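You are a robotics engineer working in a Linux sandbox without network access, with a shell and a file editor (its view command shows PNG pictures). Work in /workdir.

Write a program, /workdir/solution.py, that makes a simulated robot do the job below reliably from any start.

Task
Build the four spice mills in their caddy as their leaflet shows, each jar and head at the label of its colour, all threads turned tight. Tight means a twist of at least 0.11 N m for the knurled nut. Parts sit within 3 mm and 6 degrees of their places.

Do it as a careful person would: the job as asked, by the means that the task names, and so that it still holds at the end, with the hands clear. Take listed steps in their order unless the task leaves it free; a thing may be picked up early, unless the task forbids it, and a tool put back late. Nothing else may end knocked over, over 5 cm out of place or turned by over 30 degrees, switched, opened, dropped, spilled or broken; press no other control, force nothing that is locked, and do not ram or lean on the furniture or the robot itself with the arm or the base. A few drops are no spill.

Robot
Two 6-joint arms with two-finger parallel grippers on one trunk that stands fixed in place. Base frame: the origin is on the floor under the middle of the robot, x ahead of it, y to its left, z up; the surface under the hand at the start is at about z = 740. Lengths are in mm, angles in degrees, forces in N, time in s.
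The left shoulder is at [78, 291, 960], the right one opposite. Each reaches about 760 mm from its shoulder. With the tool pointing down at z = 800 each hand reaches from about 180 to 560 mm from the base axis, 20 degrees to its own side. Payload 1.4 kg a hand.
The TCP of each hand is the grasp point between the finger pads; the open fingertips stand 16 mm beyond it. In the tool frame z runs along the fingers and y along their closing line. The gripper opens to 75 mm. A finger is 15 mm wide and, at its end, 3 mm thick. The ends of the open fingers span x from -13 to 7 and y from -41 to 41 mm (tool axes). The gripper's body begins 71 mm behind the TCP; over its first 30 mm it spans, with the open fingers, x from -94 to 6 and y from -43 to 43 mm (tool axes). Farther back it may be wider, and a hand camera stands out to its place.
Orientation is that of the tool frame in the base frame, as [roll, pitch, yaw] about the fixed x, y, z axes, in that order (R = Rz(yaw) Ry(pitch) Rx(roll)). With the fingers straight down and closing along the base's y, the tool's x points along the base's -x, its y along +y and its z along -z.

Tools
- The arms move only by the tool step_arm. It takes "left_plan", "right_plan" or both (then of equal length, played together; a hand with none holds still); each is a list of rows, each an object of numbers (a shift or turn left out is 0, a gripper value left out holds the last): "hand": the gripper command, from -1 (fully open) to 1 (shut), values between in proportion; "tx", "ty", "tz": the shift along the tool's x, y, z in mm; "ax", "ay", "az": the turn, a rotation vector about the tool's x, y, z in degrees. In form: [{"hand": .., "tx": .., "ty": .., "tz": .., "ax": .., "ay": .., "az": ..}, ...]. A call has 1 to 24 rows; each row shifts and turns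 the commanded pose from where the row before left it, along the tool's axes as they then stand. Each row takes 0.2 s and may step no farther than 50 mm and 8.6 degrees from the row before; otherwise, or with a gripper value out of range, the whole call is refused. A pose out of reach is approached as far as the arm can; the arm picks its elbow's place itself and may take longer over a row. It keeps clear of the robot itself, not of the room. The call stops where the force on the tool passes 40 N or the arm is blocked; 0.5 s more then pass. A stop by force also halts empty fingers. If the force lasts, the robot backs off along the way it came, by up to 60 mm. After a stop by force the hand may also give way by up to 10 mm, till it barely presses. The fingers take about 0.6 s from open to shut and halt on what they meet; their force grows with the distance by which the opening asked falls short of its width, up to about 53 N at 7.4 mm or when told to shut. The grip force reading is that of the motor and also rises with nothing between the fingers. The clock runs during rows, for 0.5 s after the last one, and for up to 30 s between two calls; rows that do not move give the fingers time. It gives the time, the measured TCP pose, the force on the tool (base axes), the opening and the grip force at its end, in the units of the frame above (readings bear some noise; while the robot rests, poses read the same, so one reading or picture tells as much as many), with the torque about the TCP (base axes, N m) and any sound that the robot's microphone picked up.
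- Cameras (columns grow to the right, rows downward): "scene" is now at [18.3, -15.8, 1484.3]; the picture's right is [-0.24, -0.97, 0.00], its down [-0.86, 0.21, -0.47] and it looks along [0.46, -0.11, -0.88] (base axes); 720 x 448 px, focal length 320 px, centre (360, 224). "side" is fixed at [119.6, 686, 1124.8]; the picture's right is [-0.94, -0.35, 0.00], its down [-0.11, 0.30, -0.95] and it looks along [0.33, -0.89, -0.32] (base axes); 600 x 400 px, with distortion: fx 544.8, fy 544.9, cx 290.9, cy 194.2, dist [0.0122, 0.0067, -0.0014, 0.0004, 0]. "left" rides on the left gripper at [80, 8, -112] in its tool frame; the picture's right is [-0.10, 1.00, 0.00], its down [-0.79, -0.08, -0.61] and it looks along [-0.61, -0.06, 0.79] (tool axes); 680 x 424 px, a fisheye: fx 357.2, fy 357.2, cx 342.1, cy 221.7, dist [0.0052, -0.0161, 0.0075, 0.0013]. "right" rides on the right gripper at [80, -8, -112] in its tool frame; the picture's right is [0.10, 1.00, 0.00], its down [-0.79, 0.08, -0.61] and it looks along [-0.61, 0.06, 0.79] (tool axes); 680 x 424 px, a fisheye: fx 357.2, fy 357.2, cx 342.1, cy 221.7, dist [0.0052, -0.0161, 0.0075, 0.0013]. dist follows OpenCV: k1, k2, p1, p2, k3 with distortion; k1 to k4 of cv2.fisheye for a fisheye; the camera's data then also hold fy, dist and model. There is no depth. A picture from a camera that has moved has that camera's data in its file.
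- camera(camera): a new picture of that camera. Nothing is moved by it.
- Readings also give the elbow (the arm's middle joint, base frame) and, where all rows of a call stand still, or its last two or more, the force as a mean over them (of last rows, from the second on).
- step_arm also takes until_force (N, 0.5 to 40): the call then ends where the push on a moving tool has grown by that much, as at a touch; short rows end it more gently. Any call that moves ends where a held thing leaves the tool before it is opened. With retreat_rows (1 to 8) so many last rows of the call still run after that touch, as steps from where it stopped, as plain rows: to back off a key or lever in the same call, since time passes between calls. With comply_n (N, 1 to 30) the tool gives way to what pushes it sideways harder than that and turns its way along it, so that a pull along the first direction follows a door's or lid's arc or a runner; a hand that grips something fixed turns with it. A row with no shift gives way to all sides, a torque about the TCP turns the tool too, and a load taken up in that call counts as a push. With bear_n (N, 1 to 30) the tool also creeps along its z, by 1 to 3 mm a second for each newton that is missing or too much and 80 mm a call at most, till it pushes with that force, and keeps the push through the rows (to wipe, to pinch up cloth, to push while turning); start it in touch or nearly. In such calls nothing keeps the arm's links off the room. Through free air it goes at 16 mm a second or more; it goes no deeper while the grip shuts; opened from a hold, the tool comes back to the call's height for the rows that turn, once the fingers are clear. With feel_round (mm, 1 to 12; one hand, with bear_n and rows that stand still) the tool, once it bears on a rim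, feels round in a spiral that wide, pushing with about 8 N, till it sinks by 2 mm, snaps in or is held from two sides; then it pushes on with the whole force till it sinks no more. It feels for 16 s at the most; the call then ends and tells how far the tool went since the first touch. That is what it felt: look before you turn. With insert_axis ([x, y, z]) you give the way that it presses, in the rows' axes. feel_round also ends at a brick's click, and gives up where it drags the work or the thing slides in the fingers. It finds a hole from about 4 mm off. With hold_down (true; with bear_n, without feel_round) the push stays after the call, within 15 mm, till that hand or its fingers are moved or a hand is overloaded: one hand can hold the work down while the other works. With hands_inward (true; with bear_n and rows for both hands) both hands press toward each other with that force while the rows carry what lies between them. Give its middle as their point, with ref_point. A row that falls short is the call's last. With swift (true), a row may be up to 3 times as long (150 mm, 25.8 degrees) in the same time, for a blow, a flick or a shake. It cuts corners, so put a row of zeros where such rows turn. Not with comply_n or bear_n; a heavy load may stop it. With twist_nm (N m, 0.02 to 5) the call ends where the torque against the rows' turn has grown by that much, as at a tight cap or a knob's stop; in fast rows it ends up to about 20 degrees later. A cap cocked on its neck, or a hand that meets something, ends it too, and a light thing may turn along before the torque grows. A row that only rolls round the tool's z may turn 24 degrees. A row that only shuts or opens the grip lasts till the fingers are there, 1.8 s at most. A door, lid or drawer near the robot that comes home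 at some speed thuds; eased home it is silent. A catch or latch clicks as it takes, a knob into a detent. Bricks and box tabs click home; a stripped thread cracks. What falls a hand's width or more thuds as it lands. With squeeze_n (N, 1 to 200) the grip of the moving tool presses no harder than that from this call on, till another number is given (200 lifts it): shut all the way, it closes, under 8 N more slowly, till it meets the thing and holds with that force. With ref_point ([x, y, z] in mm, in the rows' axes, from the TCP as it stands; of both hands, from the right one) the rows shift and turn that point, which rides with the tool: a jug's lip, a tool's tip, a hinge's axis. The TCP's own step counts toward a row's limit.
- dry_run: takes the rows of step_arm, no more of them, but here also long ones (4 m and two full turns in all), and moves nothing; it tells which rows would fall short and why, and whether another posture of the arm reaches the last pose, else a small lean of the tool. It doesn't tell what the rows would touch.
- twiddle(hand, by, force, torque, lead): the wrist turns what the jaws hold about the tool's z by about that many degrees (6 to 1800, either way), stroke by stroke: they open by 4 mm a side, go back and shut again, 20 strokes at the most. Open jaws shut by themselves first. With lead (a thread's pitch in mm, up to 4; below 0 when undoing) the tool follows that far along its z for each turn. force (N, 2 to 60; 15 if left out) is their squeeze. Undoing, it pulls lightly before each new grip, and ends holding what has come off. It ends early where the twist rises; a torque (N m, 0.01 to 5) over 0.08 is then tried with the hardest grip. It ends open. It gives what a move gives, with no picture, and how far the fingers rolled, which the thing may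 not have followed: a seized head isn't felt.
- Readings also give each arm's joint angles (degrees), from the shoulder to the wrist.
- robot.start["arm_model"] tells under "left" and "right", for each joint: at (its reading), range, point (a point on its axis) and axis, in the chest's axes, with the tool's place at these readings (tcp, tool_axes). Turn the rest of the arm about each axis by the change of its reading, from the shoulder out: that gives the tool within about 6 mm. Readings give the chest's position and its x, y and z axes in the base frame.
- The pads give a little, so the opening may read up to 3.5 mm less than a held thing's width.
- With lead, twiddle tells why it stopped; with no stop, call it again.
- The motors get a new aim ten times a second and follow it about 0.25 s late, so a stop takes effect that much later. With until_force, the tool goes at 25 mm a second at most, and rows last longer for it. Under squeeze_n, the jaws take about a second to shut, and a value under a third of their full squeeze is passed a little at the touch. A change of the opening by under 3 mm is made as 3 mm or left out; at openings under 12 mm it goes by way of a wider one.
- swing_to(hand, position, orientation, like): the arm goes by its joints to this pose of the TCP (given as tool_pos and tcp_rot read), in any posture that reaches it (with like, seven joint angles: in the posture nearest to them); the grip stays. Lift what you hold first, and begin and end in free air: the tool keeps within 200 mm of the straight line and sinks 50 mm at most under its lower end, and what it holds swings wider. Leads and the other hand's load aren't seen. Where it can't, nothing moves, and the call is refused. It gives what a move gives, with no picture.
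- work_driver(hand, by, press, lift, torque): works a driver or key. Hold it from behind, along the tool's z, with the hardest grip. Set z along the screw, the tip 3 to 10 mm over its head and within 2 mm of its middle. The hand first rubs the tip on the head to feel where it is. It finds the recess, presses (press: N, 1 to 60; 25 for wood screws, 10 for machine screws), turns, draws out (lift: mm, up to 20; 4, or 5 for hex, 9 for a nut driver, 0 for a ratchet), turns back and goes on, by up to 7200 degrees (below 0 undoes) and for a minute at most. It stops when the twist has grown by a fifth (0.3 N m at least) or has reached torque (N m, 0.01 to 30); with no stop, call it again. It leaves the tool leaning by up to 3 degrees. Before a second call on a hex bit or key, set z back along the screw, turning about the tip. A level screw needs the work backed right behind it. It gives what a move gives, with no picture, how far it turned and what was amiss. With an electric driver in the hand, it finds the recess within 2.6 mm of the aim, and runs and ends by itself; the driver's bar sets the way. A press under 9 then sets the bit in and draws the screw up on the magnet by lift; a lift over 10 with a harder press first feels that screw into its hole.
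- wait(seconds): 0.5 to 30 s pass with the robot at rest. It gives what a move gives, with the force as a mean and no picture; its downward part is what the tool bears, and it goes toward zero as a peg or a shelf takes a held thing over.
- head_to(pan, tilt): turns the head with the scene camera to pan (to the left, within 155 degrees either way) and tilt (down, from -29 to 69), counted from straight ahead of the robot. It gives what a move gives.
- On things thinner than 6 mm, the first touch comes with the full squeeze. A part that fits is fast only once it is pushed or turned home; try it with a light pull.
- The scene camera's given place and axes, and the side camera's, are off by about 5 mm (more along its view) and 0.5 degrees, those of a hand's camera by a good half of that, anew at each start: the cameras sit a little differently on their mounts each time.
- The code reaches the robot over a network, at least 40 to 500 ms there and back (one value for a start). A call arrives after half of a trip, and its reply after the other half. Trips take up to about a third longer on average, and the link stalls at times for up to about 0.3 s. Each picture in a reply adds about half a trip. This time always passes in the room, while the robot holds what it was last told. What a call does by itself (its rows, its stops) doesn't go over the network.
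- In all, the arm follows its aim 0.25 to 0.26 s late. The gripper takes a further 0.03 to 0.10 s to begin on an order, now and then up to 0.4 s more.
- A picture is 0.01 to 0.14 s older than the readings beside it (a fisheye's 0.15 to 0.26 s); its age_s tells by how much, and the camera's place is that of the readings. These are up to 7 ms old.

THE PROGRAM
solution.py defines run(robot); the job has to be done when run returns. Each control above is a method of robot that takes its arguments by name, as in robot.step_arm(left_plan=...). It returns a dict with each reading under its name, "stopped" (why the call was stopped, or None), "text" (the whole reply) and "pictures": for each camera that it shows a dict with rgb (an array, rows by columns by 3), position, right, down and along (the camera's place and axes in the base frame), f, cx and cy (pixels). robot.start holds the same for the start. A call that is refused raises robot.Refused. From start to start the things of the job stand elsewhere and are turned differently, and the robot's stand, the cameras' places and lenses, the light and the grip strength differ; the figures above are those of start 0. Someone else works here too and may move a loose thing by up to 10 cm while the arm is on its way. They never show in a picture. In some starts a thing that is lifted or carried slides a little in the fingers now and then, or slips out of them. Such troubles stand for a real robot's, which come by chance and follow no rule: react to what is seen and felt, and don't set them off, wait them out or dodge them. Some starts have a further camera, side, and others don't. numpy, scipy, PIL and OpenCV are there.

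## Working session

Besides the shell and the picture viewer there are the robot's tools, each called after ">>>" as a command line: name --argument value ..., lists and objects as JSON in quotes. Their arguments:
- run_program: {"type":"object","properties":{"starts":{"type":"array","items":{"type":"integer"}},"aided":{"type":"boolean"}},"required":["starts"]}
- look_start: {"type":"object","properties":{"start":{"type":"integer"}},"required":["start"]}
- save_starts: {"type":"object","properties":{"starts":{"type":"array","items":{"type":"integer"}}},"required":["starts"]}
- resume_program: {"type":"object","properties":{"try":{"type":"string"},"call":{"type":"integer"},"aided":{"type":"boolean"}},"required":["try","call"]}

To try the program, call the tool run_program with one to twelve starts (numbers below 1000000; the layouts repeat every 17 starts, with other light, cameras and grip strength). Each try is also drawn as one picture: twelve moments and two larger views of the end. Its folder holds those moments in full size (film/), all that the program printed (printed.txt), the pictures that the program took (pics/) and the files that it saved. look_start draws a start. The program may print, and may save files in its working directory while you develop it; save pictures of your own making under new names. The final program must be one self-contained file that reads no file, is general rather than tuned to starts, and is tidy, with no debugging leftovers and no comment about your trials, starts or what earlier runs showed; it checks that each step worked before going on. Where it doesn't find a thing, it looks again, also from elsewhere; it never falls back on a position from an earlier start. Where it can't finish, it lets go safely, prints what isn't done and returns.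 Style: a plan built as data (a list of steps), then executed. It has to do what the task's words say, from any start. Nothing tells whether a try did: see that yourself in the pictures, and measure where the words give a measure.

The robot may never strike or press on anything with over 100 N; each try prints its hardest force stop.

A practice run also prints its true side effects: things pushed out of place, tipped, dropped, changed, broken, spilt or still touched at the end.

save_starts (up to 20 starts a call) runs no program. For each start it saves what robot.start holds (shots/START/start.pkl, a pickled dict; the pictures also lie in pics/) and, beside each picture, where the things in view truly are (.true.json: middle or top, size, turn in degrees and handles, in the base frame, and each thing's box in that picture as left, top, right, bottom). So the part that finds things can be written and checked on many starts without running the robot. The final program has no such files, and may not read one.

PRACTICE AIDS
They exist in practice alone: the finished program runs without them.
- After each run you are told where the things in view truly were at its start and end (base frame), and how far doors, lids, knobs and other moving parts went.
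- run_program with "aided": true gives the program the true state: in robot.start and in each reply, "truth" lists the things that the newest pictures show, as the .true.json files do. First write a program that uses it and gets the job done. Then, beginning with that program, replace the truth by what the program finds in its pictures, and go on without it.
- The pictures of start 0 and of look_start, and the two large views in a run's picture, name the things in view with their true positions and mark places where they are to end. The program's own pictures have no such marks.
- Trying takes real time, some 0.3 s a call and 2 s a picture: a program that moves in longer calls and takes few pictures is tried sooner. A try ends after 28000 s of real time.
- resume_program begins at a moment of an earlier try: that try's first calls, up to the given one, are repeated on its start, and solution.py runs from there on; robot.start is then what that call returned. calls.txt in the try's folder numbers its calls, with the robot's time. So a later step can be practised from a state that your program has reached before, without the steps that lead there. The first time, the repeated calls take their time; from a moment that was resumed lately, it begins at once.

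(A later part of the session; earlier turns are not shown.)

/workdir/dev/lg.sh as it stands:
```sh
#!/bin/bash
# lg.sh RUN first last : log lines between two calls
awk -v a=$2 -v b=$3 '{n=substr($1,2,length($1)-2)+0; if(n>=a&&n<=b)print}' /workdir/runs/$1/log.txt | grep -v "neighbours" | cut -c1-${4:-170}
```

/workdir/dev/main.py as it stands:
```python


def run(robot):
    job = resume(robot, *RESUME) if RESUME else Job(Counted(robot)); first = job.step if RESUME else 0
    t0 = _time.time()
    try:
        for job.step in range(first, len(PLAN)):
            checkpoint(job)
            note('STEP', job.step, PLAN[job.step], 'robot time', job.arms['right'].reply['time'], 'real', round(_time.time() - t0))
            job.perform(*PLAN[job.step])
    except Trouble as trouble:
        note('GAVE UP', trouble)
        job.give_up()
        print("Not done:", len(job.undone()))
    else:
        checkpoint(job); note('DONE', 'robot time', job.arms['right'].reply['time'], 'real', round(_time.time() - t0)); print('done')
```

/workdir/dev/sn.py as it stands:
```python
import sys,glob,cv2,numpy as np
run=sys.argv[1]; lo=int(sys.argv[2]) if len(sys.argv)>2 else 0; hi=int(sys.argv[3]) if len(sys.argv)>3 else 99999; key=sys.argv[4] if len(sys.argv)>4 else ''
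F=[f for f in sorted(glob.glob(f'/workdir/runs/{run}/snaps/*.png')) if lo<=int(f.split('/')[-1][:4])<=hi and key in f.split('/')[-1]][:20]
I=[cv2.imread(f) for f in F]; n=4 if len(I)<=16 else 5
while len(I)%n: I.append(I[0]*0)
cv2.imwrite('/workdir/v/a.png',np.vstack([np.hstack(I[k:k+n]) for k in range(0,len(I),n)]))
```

>>> resume_program --try "025_start41" --call 291

```text
start 41: the program ran to its end; ended at 809 s after 86 calls; force stops 0; side effects: none; picture: runs/031_start41/film.png
truly, at the start (base frame, mm): sea salt mill jar middle [295.0, 196.0, 800.0], turned -137.0 degrees; grinding ring middle [377.0, -160.0, 748.0], turned -5.0 degrees; grinding cone middle [530.0, 168.0, 753.0], turned 139.0 degrees; blue mill head middle [613.0, -415.0, 755.0], turned -100.0 degrees; pink salt mill jar middle [528.0, 102.0, 800.0], turned -168.0 degrees; grinding ring middle [459.0, 102.0, 748.0], turned 60.0 degrees; grinding cone middle [290.0, -176.0, 753.0], turned -180.0 degrees; red mill head middle [276.0, -356.0, 755.0], turned -8.0 degrees; pepper mill jar middle [635.0, 143.0, 800.0], turned -9.0 degrees; grinding ring middle [338.0, -305.0, 748.0], turned -172.0 degrees; grinding cone middle [541.0, -134.0, 753.0], turned 103.0 degrees; black mill head middle [321.0, -437.0, 755.0], turned 112.0 degrees; dill seed mill jar middle [369.0, 104.0, 800.0], turned 120.0 degrees; grinding ring middle [380.0, -253.0, 748.0], turned 93.0 degrees; grinding cone middle [306.0, -236.0, 753.0], turned 22.0 degrees; green mill head middle [436.0, -352.0, 755.0], turned -50.0 degrees
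truly, at the end (base frame, mm): sea salt mill jar middle [475.0, -9.0, 812.0], turned -90.0 degrees; grinding ring middle [377.0, -160.0, 748.0], turned -5.0 degrees; grinding cone middle [530.0, 168.0, 753.0], turned 139.0 degrees; blue mill head middle [613.0, -415.0, 755.0], turned -100.0 degrees; pink salt mill jar middle [474.0, -87.0, 812.0], turned -180.0 degrees; grinding ring middle [459.0, 102.0, 748.0], turned 60.0 degrees; grinding cone middle [290.0, -176.0, 753.0], turned -180.0 degrees; red mill head middle [276.0, -356.0, 755.0], turned -8.0 degrees; pepper mill jar middle [476.0, -166.0, 812.0], turned -180.0 degrees; grinding ring middle [338.0, -305.0, 748.0], turned -172.0 degrees; grinding cone middle [294.0, 113.0, 753.0], turned 135.0 degrees; black mill head middle [321.0, -437.0, 755.0], turned 112.0 degrees; dill seed mill jar middle [474.0, -243.0, 812.0], turned 90.0 degrees; grinding ring middle [380.0, -253.0, 748.0], turned 93.0 degrees; grinding cone middle [306.0, -236.0, 753.0], turned 22.0 degrees; green mill head middle [436.0, -352.0, 755.0], turned -50.0 degrees
```

```bash
cd /workdir && dev/lg.sh 031_start41 290 380 170 | grep -v "spot caddy" | head -50; cd dev; python sn.py 031_start41 314 352
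```

```text
[303] candidate jar [315.25 266.   740.  ] [0. 0. 1.] 0.35 2
[305] candidate jar [313.25 188.   740.  ] [0. 0. 1.] 0.27 4
[307] candidate jar [ 529.   -254.75  740.  ] [0. 0. 1.] 0.27 3
[313] candidate jar [360.34 -82.73 765.49] [0.58 0.8  0.12] 0.88 5
[313] RIGHT black jar [360.34 -82.73 765.49] 54 left lean -60 3.4 9.8 [354.5   65.75 740.  ] False -30
[319] spot black jar [-0.73  2.63 -0.03] -1.2 1.36
[321] spot black jar [-0.24 -0.64  0.21] -0.4 1.25
[323] spot black jar [ 0.16 -0.   -0.93] 0.0 1.25
[327] take miss [ 1.26  3.78 -0.85 -0.39  0.77  0.06] F[-0.6 -1.5  3. ] Mz-0.06 w67.6 g0.1 
[328] shut F[-1.8 -0.9  5.4] Mz-0.06 w44.8 g28.1 
[330] lifted [-49.11   0.    39.98] F[-0.1 -0.9 -3.5] Mz-0.02 w44.8 g28.3 
[333] load jar [ 0.04  0.27 -0.5 ] [ 0.08 -0.09  0.  ] 1.31 44.8
[335] load jar [ 0.06  0.02 -0.07] [-0.    0.01  0.  ] 1.33 44.8
[337] load jar [-0.11  0.03  0.05] [-0.03 -0.03  0.  ] 1.35 44.8
[338] lower 4.5 (0, 0) [ 2.96 -1.    5.46] F[-1.6  0.4 -0.1] Mz-0.01 w44.8 g28.3 
[339] lower 3 (0, 0) [ 0.41 -1.06  3.46] F[-2.   0.5 -0.8] Mz0.03 w44.8 g28.1 
[340] lower 2.5 (0, 0) [-1.92 -0.32  1.82] F[-2.5  0.1 -1. ] Mz0.03 w44.8 g27.8 
[341] lower 2.5 (0, 0) [-0.18 -0.05  3.23] F[-1.8  0.5 -0.1] Mz0.02 w44.8 g27.6 
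[342] lower -1 (0, 0) [-0.67  0.07  0.42] F[-2.4  0.7  0.7] Mz0.06 w44.8 g28.1 
[343] lower -3 (0, 0) [-0.58 -0.1   0.24] F[-2.6  0.   1.6] Mz0.03 w44.8 g28.0 
[346] CARRY black jar [354.5   65.75 740.  ] to black right lean 10 [(60, 65.0, 0.0), (-1, 65.0, 0.3)] 180 
[350] spot black jar [-0.8  -0.47 -0.26] -2.6 1.07
[352] spot black jar [ 0.66 -0.   -0.08] -0.6 1.13
[354] spot black jar [-0.05  0.13  0.41] -0.4 1.28
[354] take miss [ 0.58  0.14 -1.13  0.12 -0.14 -0.18] F[-0.8 -0.1  1.4] Mz-0.02 w66.9 g0.0 
[355] shut F[0.5 0.6 4.5] Mz-0.03 w44.5 g29.6 
[357] lifted [ 7.32  0.   65.07] F[ 0.5 -0.1 -3. ] Mz-0.02 w44.5 g29.1 
[357] TIGHT WAY -2.1 least 21.9 at 52 of 56
[360] load jar [-0.54  0.11  0.27] [ 0.42 -0.61  0.  ] 1.06 44.5
[363] load jar [ 0.58 -0.01 -0.24] [-0.02  0.82  0.  ] 0.99 44.5
[365] load jar [-0.05  0.01 -0.04] [ 0.04 -0.06  0.  ] 0.98 44.5
[366] lower 4.5 (0, 0) [-2.87 -2.57  1.72] F[ 0.  -0.3  0.2] Mz0.03 w44.5 g30.1 
[367] lower 3 (0, 0) [1.93 0.83 0.52] F[0.7 0.5 0.1] Mz-0.02 w44.5 g29.6 
[368] lower 2.5 (0, 0) [1.19 0.45 3.4 ] F[ 3.7  1.4 -1.7] Mz-0.06 w44.5 g30.0 
[369] lower -5.5 (0, 0) [-0.03  0.06 -3.67] F[ 2.7  1.2 -1.9] Mz-0.04 w44.5 g30.0 
[370] lower -7.5 (0, 0) [ 0.43 -0.22 -4.52] F[ 2.1  0.8 -1.9] Mz-0.02 w44.5 g30.0 
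[371] seated [ 0.19 -0.58 -0.52] F[-4.7 -0.7 -0.9] Mz0.0 w44.5 g30.0 
[374] seating black jar [-0.04  0.35 -0.57] height -0.57 slant 0.3 score 1.01
```

View /workdir/v/a.png

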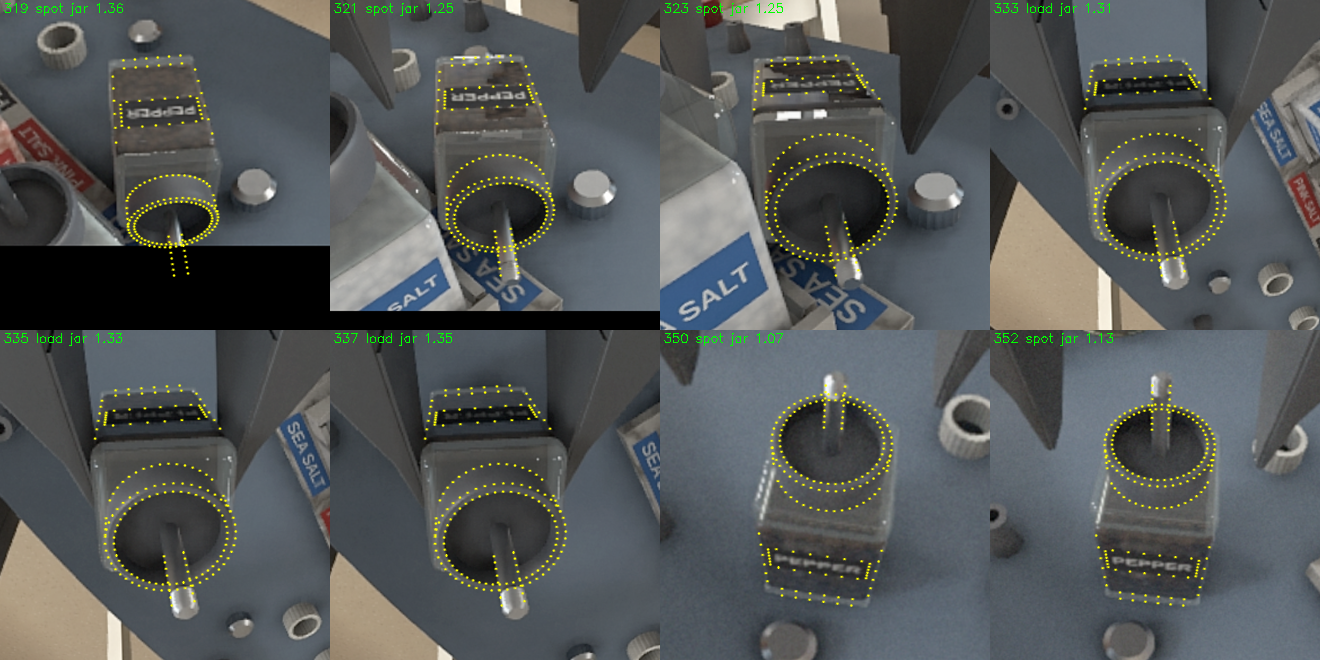

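```bash
cd /workdir && ls && cat build.sh && wc -l src/* dev/main.py dev/head.py
```

```text
__pycache__
build.sh
dev
mont.py
pics
runs
shots
solution.py
src
start0
tab.py
v
#!/bin/bash
# build.sh [RUN CALL] : dev helpers + library + dev/main.py (resumes from runs/RUN/state_CALL.pkl if given)
cd /workdir; cat dev/head.py src/[1-8]*.py ${MAIN:-dev/main.py} > solution.py
if [ -n "$1" ]; then echo "RESUME = ('$1', $2)" >> solution.py; else echo "RESUME = None" >> solution.py; fi
python -m py_compile solution.py
   136 src/10_geom.py
   278 src/20_arm.py
    87 src/30_calib.py
   100 src/40_shapes.py
   310 src/45_find.py
   116 src/50_room.py
   169 src/55_plan.py
   215 src/60_job.py
   353 src/70_skills.py
   238 src/80_steps.py
    16 dev/main.py
    61 dev/head.py
  2079 total
```

```bash
cd /workdir && cat dev/head.py dev/main.py && cat src/10_geom.py
```

```text
import pickle, os, copy, time as _time
import numpy as np
np.set_printoptions(precision=2, suppress=True, linewidth=220, legacy='1.25')
DEV = {'calls': 0, 'n': 0}
def note(*a):
    if DEV.get('quiet'): return
    if DEV.get('stdout'): print(*a); return
    with open('log.txt', 'a') as f: print(f"[{DEV['calls']}]", *a, file=f)
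class Counted:
    def __init__(s, r): s.r = r; s.start = r.start; s.Refused = r.Refused
    def __getattr__(s, k):
        f = getattr(s.r, k)
        def g(**kw):
            out = f(**kw); DEV['calls'] += 1; return out
        return g
def slim(v):
    return {k: x for k, x in vars(v).items() if k not in ('field', 'mask')}
def freeze(o):
    "object graph -> plain data, so that it can be read under another module name"
    import io
    class P(pickle.Pickler):
        def persistent_id(s, x):
            if isinstance(x, type) and x.__name__ in ('Thing', 'Arm', 'Chain', 'Room', 'Hands', 'Job', 'View', 'Grip', 'Mill'): return x.__name__
            if type(x).__name__ in ('Counted', 'FakeRobot', 'SimRobot'): return 'robot'
    b = io.BytesIO(); P(b).dump(o); return b.getvalue()
def thaw(data, robot=None):
    import io
    class U(pickle.Unpickler):
        def persistent_load(s, k): return robot if k == 'robot' else (globals().get('Job', globals()['Hands']) if k == 'Hands' else globals()[k])
    return U(io.BytesIO(data)).load()
def checkpoint(job):
    open(f"state_{DEV['calls']:04d}.pkl", 'wb').write(freeze(job))
    pickle.dump(DEV.get('trace', []), open('trace.pkl', 'wb'))
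def snap(tag, view, *things):
    "picture with outlines"
    import cv2
    os.makedirs('snaps', exist_ok=True); DEV['n'] += 1
    U = []
    for t in things:
        pts, _ = outline(OUTLINES[t.kind], (view.place - t.place) @ t.axes); U.append(view.project(t.place + pts @ t.axes.T))
    c = (U[0].min(0) + U[0].max(0)) / 2; r = max(60, (U[0].max(0) - U[0].min(0)).max() * .75)
    s = 330 / (2 * r); M = np.array([[-s, 0, 165 + s * c[0]], [0, -s, 165 + s * c[1]]])
    im = cv2.warpAffine((255 * (view.rgb / 255.) ** .7).astype(np.uint8), M, (330, 330), flags=cv2.INTER_CUBIC)[..., ::-1].copy()
    for u, col in zip(U, ((0, 255, 255), (255, 0, 255), (0, 255, 0), (255, 255, 0))):
        for p in u @ M[:, :2].T + M[:, 2]:
            if np.abs(p).max() < 1000: cv2.circle(im, (int(p[0] * 16), int(p[1] * 16)), 10, col, -1, cv2.LINE_AA, 4)
    cv2.putText(im, f"{DEV['calls']} {tag}", (3, 12), 0, .42, (0, 255, 0))
    name = f"snaps/{DEV['calls']:04d}_{DEV['n']:03d}_{tag.replace(' ', '_')}"
    cv2.imwrite(name + '.png', im)
    open(name + '.pkl', 'wb').write(freeze((slim(view), things)))
def resume(robot, run, call):
    DEV['calls'] = call
    job = thaw(open(f'/workdir/runs/{run}/state_{call:04d}.pkl', 'rb').read(), Counted(robot))
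    if run.startswith('022'):
        for a in job.arms.values(): a.friction, a.mass = np.ones(6), 0.0
        job.room.area = AREA
    return job
def felt(arm):
    r = arm.reply; s = arm.side
    extra = [k + str(v) for k, v in r.items() if not (k.startswith(('left', 'right', 'chest', 'head')) or k in ('time', 'text', 'pictures', 'stopped'))]
    return f"F{np.array(r[s + '_ft_force'])} Mz{r[s + '_moment'][2]} w{arm.width} g{r[s + '_grasp_force']} {extra or ''}"


def run(robot):
    job = resume(robot, *RESUME) if RESUME else Job(Counted(robot)); first = job.step if RESUME else 0
    t0 = _time.time()
    try:
        for job.step in range(first, len(PLAN)):
            checkpoint(job)
            note('STEP', job.step, PLAN[job.step], 'robot time', job.arms['right'].reply['time'], 'real', round(_time.time() - t0))
            job.perform(*PLAN[job.step])
    except Trouble as trouble:
        note('GAVE UP', trouble)
        job.give_up()
        print("Not done:", len(job.undone()))
    else:
        checkpoint(job); note('DONE', 'robot time', job.arms['right'].reply['time'], 'real', round(_time.time() - t0)); print('done')
import copy
import itertools
from collections import namedtuple

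import cv2
import numpy as np
from scipy import ndimage, sparse
from scipy.optimize import linear_sum_assignment
from scipy.spatial.transform import Rotation

DEG = np.pi / 180
UP = np.array([0.0, 0.0, 1.0])


# ---------------------------------------------------------------- geometry

def turn(vector):
    """Rotation matrices of rotation vectors (radians)."""
    vector = np.array(vector, float)
    return Rotation.from_rotvec(vector.reshape(-1, 3)).as_matrix().reshape(vector.shape + (3,))


def turn_of(matrix):
    return Rotation.from_matrix(matrix).as_rotvec()


def wrap(angle, period=2 * np.pi):
    return (angle + period / 2) % period - period / 2


def unit(v):
    return v / (np.linalg.norm(v, axis=-1, keepdims=True) + 1e-12)


def about_z(angle):
    return turn(np.multiply.outer(angle, UP))


def lattice(*axes):
    return np.stack(np.meshgrid(*axes, indexing="ij"), -1).reshape(-1, len(axes))


def span(half, step):
    return np.arange(-int(half / step), int(half / step) + 1) * step


def attitude(yaw, lean=0.0):
    """Tool axes for fingers that point down, lean toward the heading `yaw` and close level."""
    yaw, lean = np.broadcast_arrays(yaw, lean)
    angles = np.stack([yaw, np.pi - lean], -1)
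    return Rotation.from_euler("ZY", angles).as_matrix()


class Chain:
    """Kinematics of one arm, from the robot's own arm model."""

    SQUARE = np.radians([0, 0, 90, 90, 90, 0])

    def __init__(self, start, side):
        model = start["arm_model"][side]
        self.joints = [i for i, axis in enumerate(model["axis"]) if any(axis)]
        self.limits = np.radians(np.array(model["range"])[self.joints])
        self.zero = np.radians(np.array(model["at"])[self.joints])
        chest = np.array(start["chest position"], float)
        self.points = np.array(model["point"])[self.joints] + chest
        self.axes = unit(np.array(model["axis"])[self.joints])
        self.tcp = np.array(model["tcp"]) + chest
        self.tilt, self.shift = np.eye(3), np.zeros(3)
        self.tool = Rotation.from_matrix(np.array(model["tool_axes"]).T).as_matrix()
        tcp, tool, points, axes = self.frames(self.SQUARE)
        self.tcp, self.tool, self.points, self.axes = tcp, tool.round(), points, axes.round()
        self.zero = self.SQUARE
        self.points[:, 1] = self.tcp[1] = points[0, 1]
        self.signs = self.axes.sum(1)
        wrist = np.array([points[5, 0], points[0, 1], points[4, 2]])
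        self.wrist = self.tool.T @ (wrist - self.tcp)
        self.drop = points[3, 2] - wrist[2]

    def frames(self, q):
        """TCP, tool axes, joint points and joint axes at joint angles q."""
        steps = turn(self.axes * (q - self.zero)[:, None])
        rot, shift, points, axes = self.tilt, self.shift, [], []
        for point, axis, step in zip(self.points, self.axes, steps):
            points.append(rot @ point + shift)
            axes.append(rot @ axis)
            shift = shift + rot @ (point - step @ point)
            rot = rot @ step
        return rot @ self.tcp + shift, rot @ self.tool, np.array(points), np.array(axes)

    def pose(self, q):
        return self.frames(q)[:2]

    def jacobian(self, q):
        tcp, _, points, axes = self.frames(q)
        return np.vstack([np.cross(axes, tcp - points).T, axes.T])

    def solve(self, tcp, rot):
        """Joint angles for one pose or many; not a number where out of reach."""
        base, shoulder, elbow, pitch = self.points[:4]
        tcp, rot = (tcp - self.shift) @ self.tilt, self.tilt.T @ rot
        wrist = tcp + rot @ self.wrist - base
        heading = np.arctan2(wrist[..., 1], wrist[..., 0])
        local = turn(-heading[..., None] * UP) @ rot @ self.tool.T
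        bend = np.arctan2(local[..., 0, 2], local[..., 2, 2])
        sway = -np.arcsin(np.clip(local[..., 1, 2], -1, 1))
        roll = np.arctan2(local[..., 1, 0], local[..., 1, 1])
        out = np.hypot(wrist[..., 0], wrist[..., 1]) + self.drop * np.sin(bend) - (shoulder - base)[0]
        up = wrist[..., 2] + self.drop * np.cos(bend) - (shoulder - base)[2]
        upper, fore = np.linalg.norm(elbow - shoulder), np.linalg.norm(pitch - elbow)
        kink = np.arctan2((pitch - elbow)[0], (pitch - elbow)[2])
        with np.errstate(invalid="ignore"):
            fold = np.arccos((out ** 2 + up ** 2 - upper ** 2 - fore ** 2) / (2 * upper * fore))
        lift = np.arctan2(out, up) - np.arctan2(fore * np.sin(fold), upper + fore * np.cos(fold))
        angles = [heading, lift, fold - kink, wrap(bend - lift - fold + kink), sway, roll]
        return self.SQUARE + np.stack(angles, -1) * self.signs

    def shoulder(self):
        return self.tilt @ self.points[1] + self.shift

    def knuckle(self, tcp, rot):
        """The middle of the motor that juts out of the wrist, ahead of the arm and square to the tool."""
        wrist = tcp + rot @ self.wrist
        return wrist + 56 * unit(np.cross(rot[..., 2], np.cross(UP, wrist - self.points[0])))

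    def weight(self, q, load=0.0):
        """Torque (N m) that gravity puts on each joint, with `load` kg in the hand."""
        tcp, rot, points, axes = self.frames(q)
        wrist = tcp + rot @ self.wrist
        lumps = [((points[1] + points[2]) / 2, 1.4, 2), ((points[2] + points[3]) / 2, 1.0, 3),
                 ((points[3] + wrist) / 2, 0.45, 4), (wrist + 20 * rot[:, 2], 0.4, 5),
                 (wrist + rot @ [15, 0, 75], 0.7, 6), (tcp, load, 6)]
        lever = np.cross(axes, UP)
        torque = np.zeros(6)
        for place, mass, carried_by in lumps:
            torque[:carried_by] += 9.81e-3 * mass * ((place - points) * lever).sum(1)[:carried_by]
        return torque
```

```bash
cd /workdir && cat src/20_arm.py src/30_calib.py
```

```text
# ---------------------------------------------------------------- cameras

def hand_pieces(width):
    """Corners (tool frame) of the convex pieces of the gripper that its camera sees."""
    finger = np.array([(4.5, 0, 16.5), (4.5, 3, 16.5), (-9, 0, 16.5), (-9, 3, 16.5), (-36, 0, -23), (4.5, 11, -12)])
    root = np.array([(4.5, 0, -12), (4.5, 11, -12), (-36, 0, -23), (4.5, 25, -50), (4.5, 28, -66), (4.5, 0, -66), (-75, 0, -56)])
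    body = np.array([(x, y, z) for x in (-90, 5) for y in (-62, 62) for z in (-63, -110)], float)
    return [(piece + [0, width / 2, 0]) * [1, side, 1] for piece in (finger, root) for side in (1, -1)] + [body]


class View:
    """A picture with its lens and the camera's place."""

    def __init__(self, picture, place=None, axes=None):
        self.rgb = picture["rgb"]
        self.focal = np.array([picture["f"], picture.get("fy", picture["f"])])
        self.centre = np.array([picture["cx"], picture["cy"]])
        self.fisheye = picture["dist"] if picture.get("model") == "fisheye" else None
        given = np.array([picture["right"], picture["down"], picture["along"]]).T
        self.place = np.array(picture["position"]) if place is None else place
        self.axes = Rotation.from_matrix(given).as_matrix() if axes is None else axes

    def bent(self, angle):
        k, square = self.fisheye, angle * angle
        return 1 + square * (k[0] + square * (k[1] + square * (k[2] + square * k[3])))

    def pixels(self, local):
        """Pixels of points given in the camera's axes."""
        if self.fisheye is None:
            return local[..., :2] / np.maximum(local[..., 2:], 1e-6) * self.focal + self.centre
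        radius = np.hypot(local[..., 0], local[..., 1]) + 1e-9
        angle = np.arctan2(radius, local[..., 2])
        return local[..., :2] * (angle * self.bent(angle) / radius)[..., None] * self.focal + self.centre

    def project(self, points):
        return self.pixels((np.asarray(points) - self.place) @ self.axes)

    def bearings(self, pixels):
        """Unit rays, in the camera's axes, through pixels."""
        flat = (np.asarray(pixels, float) - self.centre) / self.focal
        radius = np.linalg.norm(flat, axis=-1, keepdims=True) + 1e-12
        angle = np.arctan(radius) if self.fisheye is None else radius
        for _ in range(0 if self.fisheye is None else 5):
            angle = radius / self.bent(angle)
        return np.concatenate([flat * np.sin(angle) / radius, np.cos(angle)], -1)

    def edges(self):
        if not hasattr(self, "field"):
            self.field = edge_field(self.rgb)
        return self.field

    def softened(self):
        """The same view with broader edges, for a rough search."""
        view = copy.copy(self)
        view.field = edge_field(self.rgb, 2.5, 8.0, 0.015)
        return view

    def clear(self):
        """Mask of the picture's part that the hand does not cover."""
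        if not hasattr(self, "mask"):
            self.mask = np.zeros(self.rgb.shape[:2], np.uint8)
            self.mask[3:-3, 3:-3] = 255
            for piece in hand_pieces(self.width):
                corners = piece[:, None] + np.linspace(0, 1, 6)[:, None, None, None] * (piece - piece[:, None])
                pixels = self.project(self.tcp + corners.reshape(-1, 3) @ self.tool.T)
                cv2.fillPoly(self.mask, [cv2.convexHull(pixels.round().astype(np.int32))], 0)
            self.mask = cv2.erode(self.mask, np.ones((7, 7), np.uint8))
        return self.mask

    def shows(self, pixels):
        return sample(self.clear(), pixels.reshape(-1, 1, 2) if pixels.ndim < 3 else pixels).reshape(pixels.shape[:-1]) > 127

    def on_level(self, pixels, height):
        rays = self.bearings(pixels) @ self.axes.T
        return self.place + rays * (height - self.place[2]) / rays[..., 2:]


# ---------------------------------------------------------------- arms

STRAIGHT = 13.8 * DEG


class Trouble(Exception):
    """A step went otherwise than planned."""


class Arm:
    """One arm, steered by where its hand truly is: offsets, sag, play and friction are allowed for."""

    # A moving joint trails its command by STICK; for each N m of weight it trails by RUB more and sinks by DROOP,
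    # and for each N m of load it sinks by GIVE.
    STICK = np.radians([0.43, 0.6, 0.65, 1.07, 0.94, 0.82])
    RUB = np.radians([0.0, 0.115, 0.08, 0.3, 0.0, 0.4])
    DROOP = np.radians([0.0, 0.03, 0.04, 0.0, 0.0, 0.0])
    GIVE = np.radians([0.72, 0.72, 0.72, 5.7, 5.7, 5.7])
    # A link bends away from its motor by SAG (for each N m) and has PLAY.
    SAG = np.radians([0.0, 0.04, 0.07, 0.35, 0.52, 0.35])
    PLAY = np.radians([0.18, 0.1, 0.06, 0.08, 0.16, 0.1])
    PLAY_WIDTH = np.radians([0.1, 0.4, 0.4, 0.5, 0.4, 0.3])

    def __init__(self, robot, side):
        self.robot, self.side = robot, side
        self.motors = Chain(robot.start, side)
        self.chain = Chain(robot.start, side)
        self.offsets = np.zeros(6)
        self.friction, self.mass = np.ones(6), 0.0
        self.read(robot.start)
        self.command = self.q.copy()
        self.aim = self.reading
        outward = 1 if side == "left" else -1
        self.aside = np.array([260.0, 470 * outward, 1010]), attitude(0.3 * outward, 15 * DEG)
        camera = View(robot.start["pictures"][side])
        tcp, rot = self.reading
        self.mount = rot.T @ (camera.place - tcp), rot.T @ camera.axes

    def read(self, reply):
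        self.reply = reply
        rot = Rotation.from_euler("xyz", reply[self.side + "_tcp_rot"], degrees=True).as_matrix()
        self.reading = np.array(reply[self.side + "_tool_pos"], float), rot
        self.q = self.motors.solve(*self.reading)
        self.width = reply[self.side + "_grip_width"]

    def yielding(self, q, lag):
        """How far the links stand from the motors' readings, apart from the fixed offsets."""
        return self.SAG * self.chain.weight(q, self.mass) - self.PLAY * np.tanh(lag / self.PLAY_WIDTH)

    def links(self):
        return self.q + self.offsets + self.yielding(self.q, self.command - self.q)

    def pose(self):
        return self.chain.pose(self.links())

    def look(self):
        tcp, rot = self.pose()
        picture = self.robot.camera(camera=self.side)["pictures"][self.side]
        view = View(picture, tcp + rot @ self.mount[0], rot @ self.mount[1])
        view.side, view.width, view.joints = self.side, self.width, self.links() - self.offsets
        view.tcp, view.tool = tcp, rot
        view.raw = self.q, self.command - self.q  #DEV
        return view

    def send(self, commands, hand=None, **options):
        """Play joint commands as rows of the tool, rounded as the robot rounds them."""
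        rows, last, moving = [], self.command, np.any(np.array(commands) != self.command)
        for command in commands:
            (here, now), (there, then) = self.motors.pose(last), self.motors.pose(command)
            parts = int(max(np.linalg.norm(there - here) / 42, np.linalg.norm(turn_of(now.T @ then)) / DEG / 7.5)) + 1
            for share in np.arange(1, parts + 1) / parts:
                tcp, rot = self.motors.pose(last + (command - last) * share)
                place, axes = self.aim
                shift, swing = (axes.T @ (tcp - place)).round(1), (turn_of(axes.T @ rot) / DEG).round(2)
                rows.append(dict(zip(("tx", "ty", "tz", "ax", "ay", "az"), [*shift.tolist(), *swing.tolist()])))
                self.aim = place + axes @ shift, axes @ turn(swing * DEG)
            last = command
        if hand is not None:
            rows[0]["hand"] = float(hand)
        self.command = last
        for first in range(0, len(rows), 24):
            self.read(self.robot.step_arm(**{self.side + "_plan": rows[first:first + 24]}, **options))
            stopped, short = self.reply["stopped"], "out of reach" in self.reply["text"]
            if stopped or short:
                note('STOP', self.reply['text'])  #DEV
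                self.hold_still()
            if stopped or (short and moving):
                raise Trouble(f"the {self.side} arm was stopped: {stopped or 'a pose is out of reach'}")

    def anchor(self):
        """Tell the robot the commanded pose outright, for a stop of either arm makes it forget the sum of the rows."""
        angles = Rotation.from_matrix(self.aim[1]).as_euler("xyz", degrees=True)
        try:
            self.read(self.robot.swing_to(hand=self.side, position=self.aim[0].tolist(), orientation=angles.tolist(),
                                          like=self.reply[self.side + "_joint angles"]))
        except self.robot.Refused:
            note('ANCHOR REFUSED')  #DEV
            pass

    def hold_still(self):
        """Make the pose that the motors read the commanded one."""
        self.command, self.aim = self.q.copy(), self.reading
        self.anchor()

    def band(self, q):
        """The middle and the half width of the band within which a joint's command leaves it at rest."""
        own, whole = self.chain.weight(q), self.chain.weight(q, self.mass)
        return -self.DROOP * own - self.GIVE * (whole - own), self.friction * (self.STICK + self.RUB * np.abs(whole))

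    def follow(self, path, hand=None, free=True, urge=0.0):
        """Draw the links along a path of true joint angles; in free air, learn how far each joint trails.

        A joint that is stuck beyond its band keeps the share `urge` of that surplus.
        """
        commands, start, lag, way = [], self.links(), self.command - self.q, np.zeros(6)
        last, stuck = start, lag - self.band(start)[0]
        for goal in path:
            moving = np.abs(goal - last) > 0.03 * DEG
            way, last = np.where(moving, np.sign(goal - last), way), np.where(moving, goal, last)
            middle, half = self.band(last)
            lag = np.where(way, middle + way * (half + urge * np.maximum(way * stuck - half, 0)), lag)
            commands.append(last - self.offsets - self.yielding(last, lag) + lag)
        before = self.q, self.command  #DEV
        self.send(commands, hand)
        DEV.setdefault('trace', []).append((self.side, DEV['calls'], *before, self.q, self.command, np.array(commands), way, lag, free, self.width))  #DEV
        if free:
            ratio = np.clip(way * (self.command - self.q - middle) / half, 0.5, 1.6)
            self.friction = np.clip(self.friction * np.where(way * (last - start) > DEG, ratio ** 0.12, 1), 0.6, 1.6)

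    def sweep(self, *goals, hand=None):
        """Go through true joint angles, all joints together, and ease into the last."""
        path = [self.links()]
        for goal in goals:
            count = int(np.abs(goal - path[-1]).max() / DEG / 5) + 1
            path += list(np.linspace(path[-1], goal, count + 1)[1:])
        before, end = path[-2:]
        self.follow(path[1:-1] + [end + (before - end) * share for share in (0.4, 0.12, 0, 0)], hand, free=False)

    def ranges(self):
        """The least and the greatest true joint angles that can be commanded with the elbow well bent."""
        low, high = self.chain.limits.T + self.offsets + np.array([[3], [-3]]) * DEG
        low[2] = STRAIGHT + self.offsets[2] + 12 * DEG
        return low, high

    def reaches(self, q, margin=3.0):
        low, high = self.ranges()
        return ((q > low + margin * DEG) & (q < high - margin * DEG)).all(-1)

    def serves(self, tcp, rot):
        """Which poses the arm reaches with some degrees and millimetres to spare."""
        farther = tcp + 8 * unit(tcp - self.chain.shoulder())
        return self.reaches(self.chain.solve(tcp, rot)) & self.reaches(self.chain.solve(farther, rot), 1.5)

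    def joints_for(self, tcp, rot):
        q = self.chain.solve(tcp, rot)
        if not self.reaches(q, 0.0).all():
            raise Trouble(f"a pose lies out of the {self.side} arm's reach")
        return q

    def glide(self, tcp, rot, pace=8.0, free=True):
        """Go straight to a true pose, `pace` mm a row, and ease into it."""
        here, now = self.pose()
        swing = turn_of(rot @ now.T)
        count = int(max(np.linalg.norm(tcp - here), np.linalg.norm(swing) * 150) / pace) + 1
        shares = np.r_[np.arange(1, count), count - 0.3, count, count][:, None] / count
        self.follow(self.joints_for(here + shares * (tcp - here), turn(shares * swing) @ now), free=free)

    def miss(self, place, rot, point):
        """How far a point of the tool is from a place (mm), and the tool from some axes (degrees)."""
        here, now = self.pose()
        return np.r_[place - here - now @ point, turn_of(rot @ now.T) / DEG]

    def steer(self, place, rot, point, free=True, pace=1.2):
        """One short move of a point of the tool to a place, by only those joints that are worth their jitter."""
        q, scale = self.links(), 1 / np.array([0.5, 0.5, 1.0, 1.2, 1.2, 2.0])
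        error = self.miss(place, rot, point)
        slopes = self.chain.jacobian(q)
        slopes[:3] += np.cross(slopes[3:].T, self.pose()[1] @ point).T
        slopes[3:] /= DEG
        slopes, wanted, choices = slopes * scale[:, None], error * scale, []
        for used in lattice(*[(0, 1)] * 6)[1:]:
            step = np.linalg.lstsq(slopes * used, wanted, rcond=None)[0]
            jitter = used * np.where(step * (self.command - self.q - self.band(q)[0]) > 0, 0.08, 0.17) * DEG
            choices.append((((wanted - slopes @ step) ** 2).sum() + ((slopes * jitter) ** 2).sum(), step))
        step = min(choices, key=lambda choice: choice[0])[1]
        count = int(np.linalg.norm(error[:3]) / pace) + 2
        self.follow(q + step * np.minimum(np.arange(1, count + 2) / count, 1)[:, None], free=False, urge=0.5 * free)

    def settle(self, place, rot, point, within=(0.7, 0.7, 1.2, 1.5, 1.5, 2.5), tries=4):
        for _ in range(tries):
            if (np.abs(self.miss(place, rot, point)) < within).all():
                break
            self.steer(place, rot, point)

    def open(self, width):
        self.send([self.command] * 2, hand=np.clip(1 - width / 37.5, -1, 1))

    def shut(self, force):
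        self.send([self.command] * 2, hand=1, squeeze_n=force)


# ---------------------------------------------------------------- calibration

def matched_rays(views):
    """Rays (camera axes) of features that two views share, with the numbers of the two views."""
    finder = cv2.SIFT_create(1200, contrastThreshold=0.02, enable_precise_upscale=True)
    features = []
    for view in views:
        points, codes = finder.detectAndCompute(cv2.cvtColor(view.rgb, cv2.COLOR_RGB2GRAY), view.clear())
        features.append((view.bearings([p.pt for p in points]), np.sqrt(codes / codes.sum(1, keepdims=True))))
    pairs, rays = [], []
    for i, (rays_i, codes_i) in enumerate(features):
        for j, (rays_j, codes_j) in enumerate(features[:i]):
            likeness = codes_i @ codes_j.T
            every, best = np.arange(len(codes_i)), likeness.argmax(1)
            top, mutual = likeness[every, best], likeness.argmax(0)[best] == every
            likeness[every, best] = 0
            ratio = (1 - top) / (1.001 - likeness.max(1))
            kept = [k for k in np.argsort(ratio)[:150] if ratio[k] < 0.55 and mutual[k]]
            if len(kept) >= 12:
                pairs += [(i, j)] * len(kept)
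                rays += [(rays_i[k], rays_j[best[k]]) for k in kept]
    return np.array(pairs), np.array(rays)


def calibrate(arms, views):
    """Fit each arm's joint offsets, camera mount and base so that the rays of shared features meet; gives where."""
    pairs, rays = matched_rays(views)
    if len(pairs) < 500:
        raise Trouble("the hand cameras see too little to calibrate the arms")
    doubts = [2 * DEG] * 6 + [3.0] * 3 + [0.3 * DEG] * 3 + [8.0] * 3 + [0.4 * DEG] * 2
    size = len(doubts)
    first = {side: size * k for k, side in enumerate(arms)}
    shared = size * len(arms)
    spread = np.r_[np.tile(doubts, len(arms)), np.tile([0.3] * 3 + [0.06 * DEG] * 3, len(views))]
    mounts = {side: arm.mount for side, arm in arms.items()}

    def camera(view, values):
        arm, (place, axes) = arms[view.side], mounts[view.side]
        arm.offsets = values[:6].copy()
        arm.mount = place + values[6:9], turn(values[9:12]) @ axes
        arm.chain.tilt = turn(np.r_[values[15:17], 0])
        arm.chain.shift = arm.chain.points[1] - arm.chain.tilt @ arm.chain.points[1] + values[12:15]
        view.tcp, view.tool = arm.chain.pose(view.joints + arm.offsets)
        return view.tcp + view.tool @ arm.mount[0], view.tool @ arm.mount[1]

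    def miss(base, a, b):
        across_a, across_b = np.cross(base, a), np.cross(base, b)
        return 357 * (across_a * b).sum(1) / np.sqrt((across_a ** 2 + across_b ** 2).sum(1) + 1e-9)

    x = np.zeros(len(spread))
    nudges = np.diag([0.01] * 3 + [1e-5] * 3)
    for scale in (30, 20, 12, 8, 5, 3, 2, 1.5, 1, 0.8, 0.6, 0.6, 0.6, 0.6, 0.6, 0.6):
        link = np.zeros((len(views), 6, len(x)))
        for k, view in enumerate(views):
            at, own = first[view.side], slice(shared + 6 * k, shared + 6 * k + 6)
            nudged = [camera(view, x[at:at + size] + step) for step in np.eye(size) * 1e-5]
            place, axes = camera(view, x[at:at + size])
            for n, (place2, axes2) in enumerate(nudged):
                link[k, :, at + n] = np.r_[place2 - place, turn_of(axes2 @ axes.T)] / 1e-5
            link[k, :, own] = np.eye(6) * (scale < 3)
            view.place, view.axes = place + x[own][:3], turn(x[own][3:]) @ axes
        places, axes = np.array([v.place for v in views]), np.array([v.axes for v in views])
        a, b = np.einsum("nkij,nkj->kni", axes[pairs], rays)
        base = places[pairs[:, 1]] - places[pairs[:, 0]]
        error = miss(base, a, b)
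        slopes = [(miss(base - n[:3], a + np.cross(n[3:], a), b) - error) / n.sum() for n in nudges]
        slopes += [(miss(base + n[:3], a, b + np.cross(n[3:], b)) - error) / n.sum() for n in nudges]
        normal = np.cross(a, b)
        reach = (np.cross(base, b) * normal).sum(1) / (normal ** 2).sum(1)
        height = places[pairs[:, 0], 2] + reach * a[:, 2]
        weight = ((reach > 80) & (reach < 1200) & (height > 600)) / (1 + (error / scale) ** 2) / scale
        slopes = np.array(slopes).T * weight[:, None]
        columns = (6 * pairs[:, :, None] + np.arange(6)).ravel()
        design = sparse.csr_matrix((slopes.ravel(), columns, 12 * np.arange(len(pairs) + 1)), (len(pairs), 6 * len(views)))
        link = link.reshape(-1, len(x))
        curvature = link.T @ ((design.T @ design) @ link) + np.diag(spread ** -2.0)
        x -= np.linalg.solve(curvature, link.T @ (design.T @ (error * weight)) + x / spread ** 2)
    agreeing = np.mean(np.abs(error) < 1)
    DEV.update(x=x, agreeing=agreeing, pairs=pairs, error=error, points=places[pairs[:, 0]] + reach[:, None] * a, cov=np.linalg.inv(curvature))  #DEV
    sides = np.array([view.side for view in views])[pairs]
    across = np.mean(np.abs(error[sides[:, 0] != sides[:, 1]]) < 1)
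    note('calibration', round(agreeing, 2), round(across, 2), np.degrees(x[:6]), np.degrees(x[17:23]), x[34:].reshape(-1, 6)[:, :3].std(0))  #DEV
    if min(agreeing, across) < 0.25:
        raise Trouble("the arms could not be calibrated")
    return (places[pairs[:, 0]] + reach[:, None] * a)[np.abs(error) < 0.5]
```

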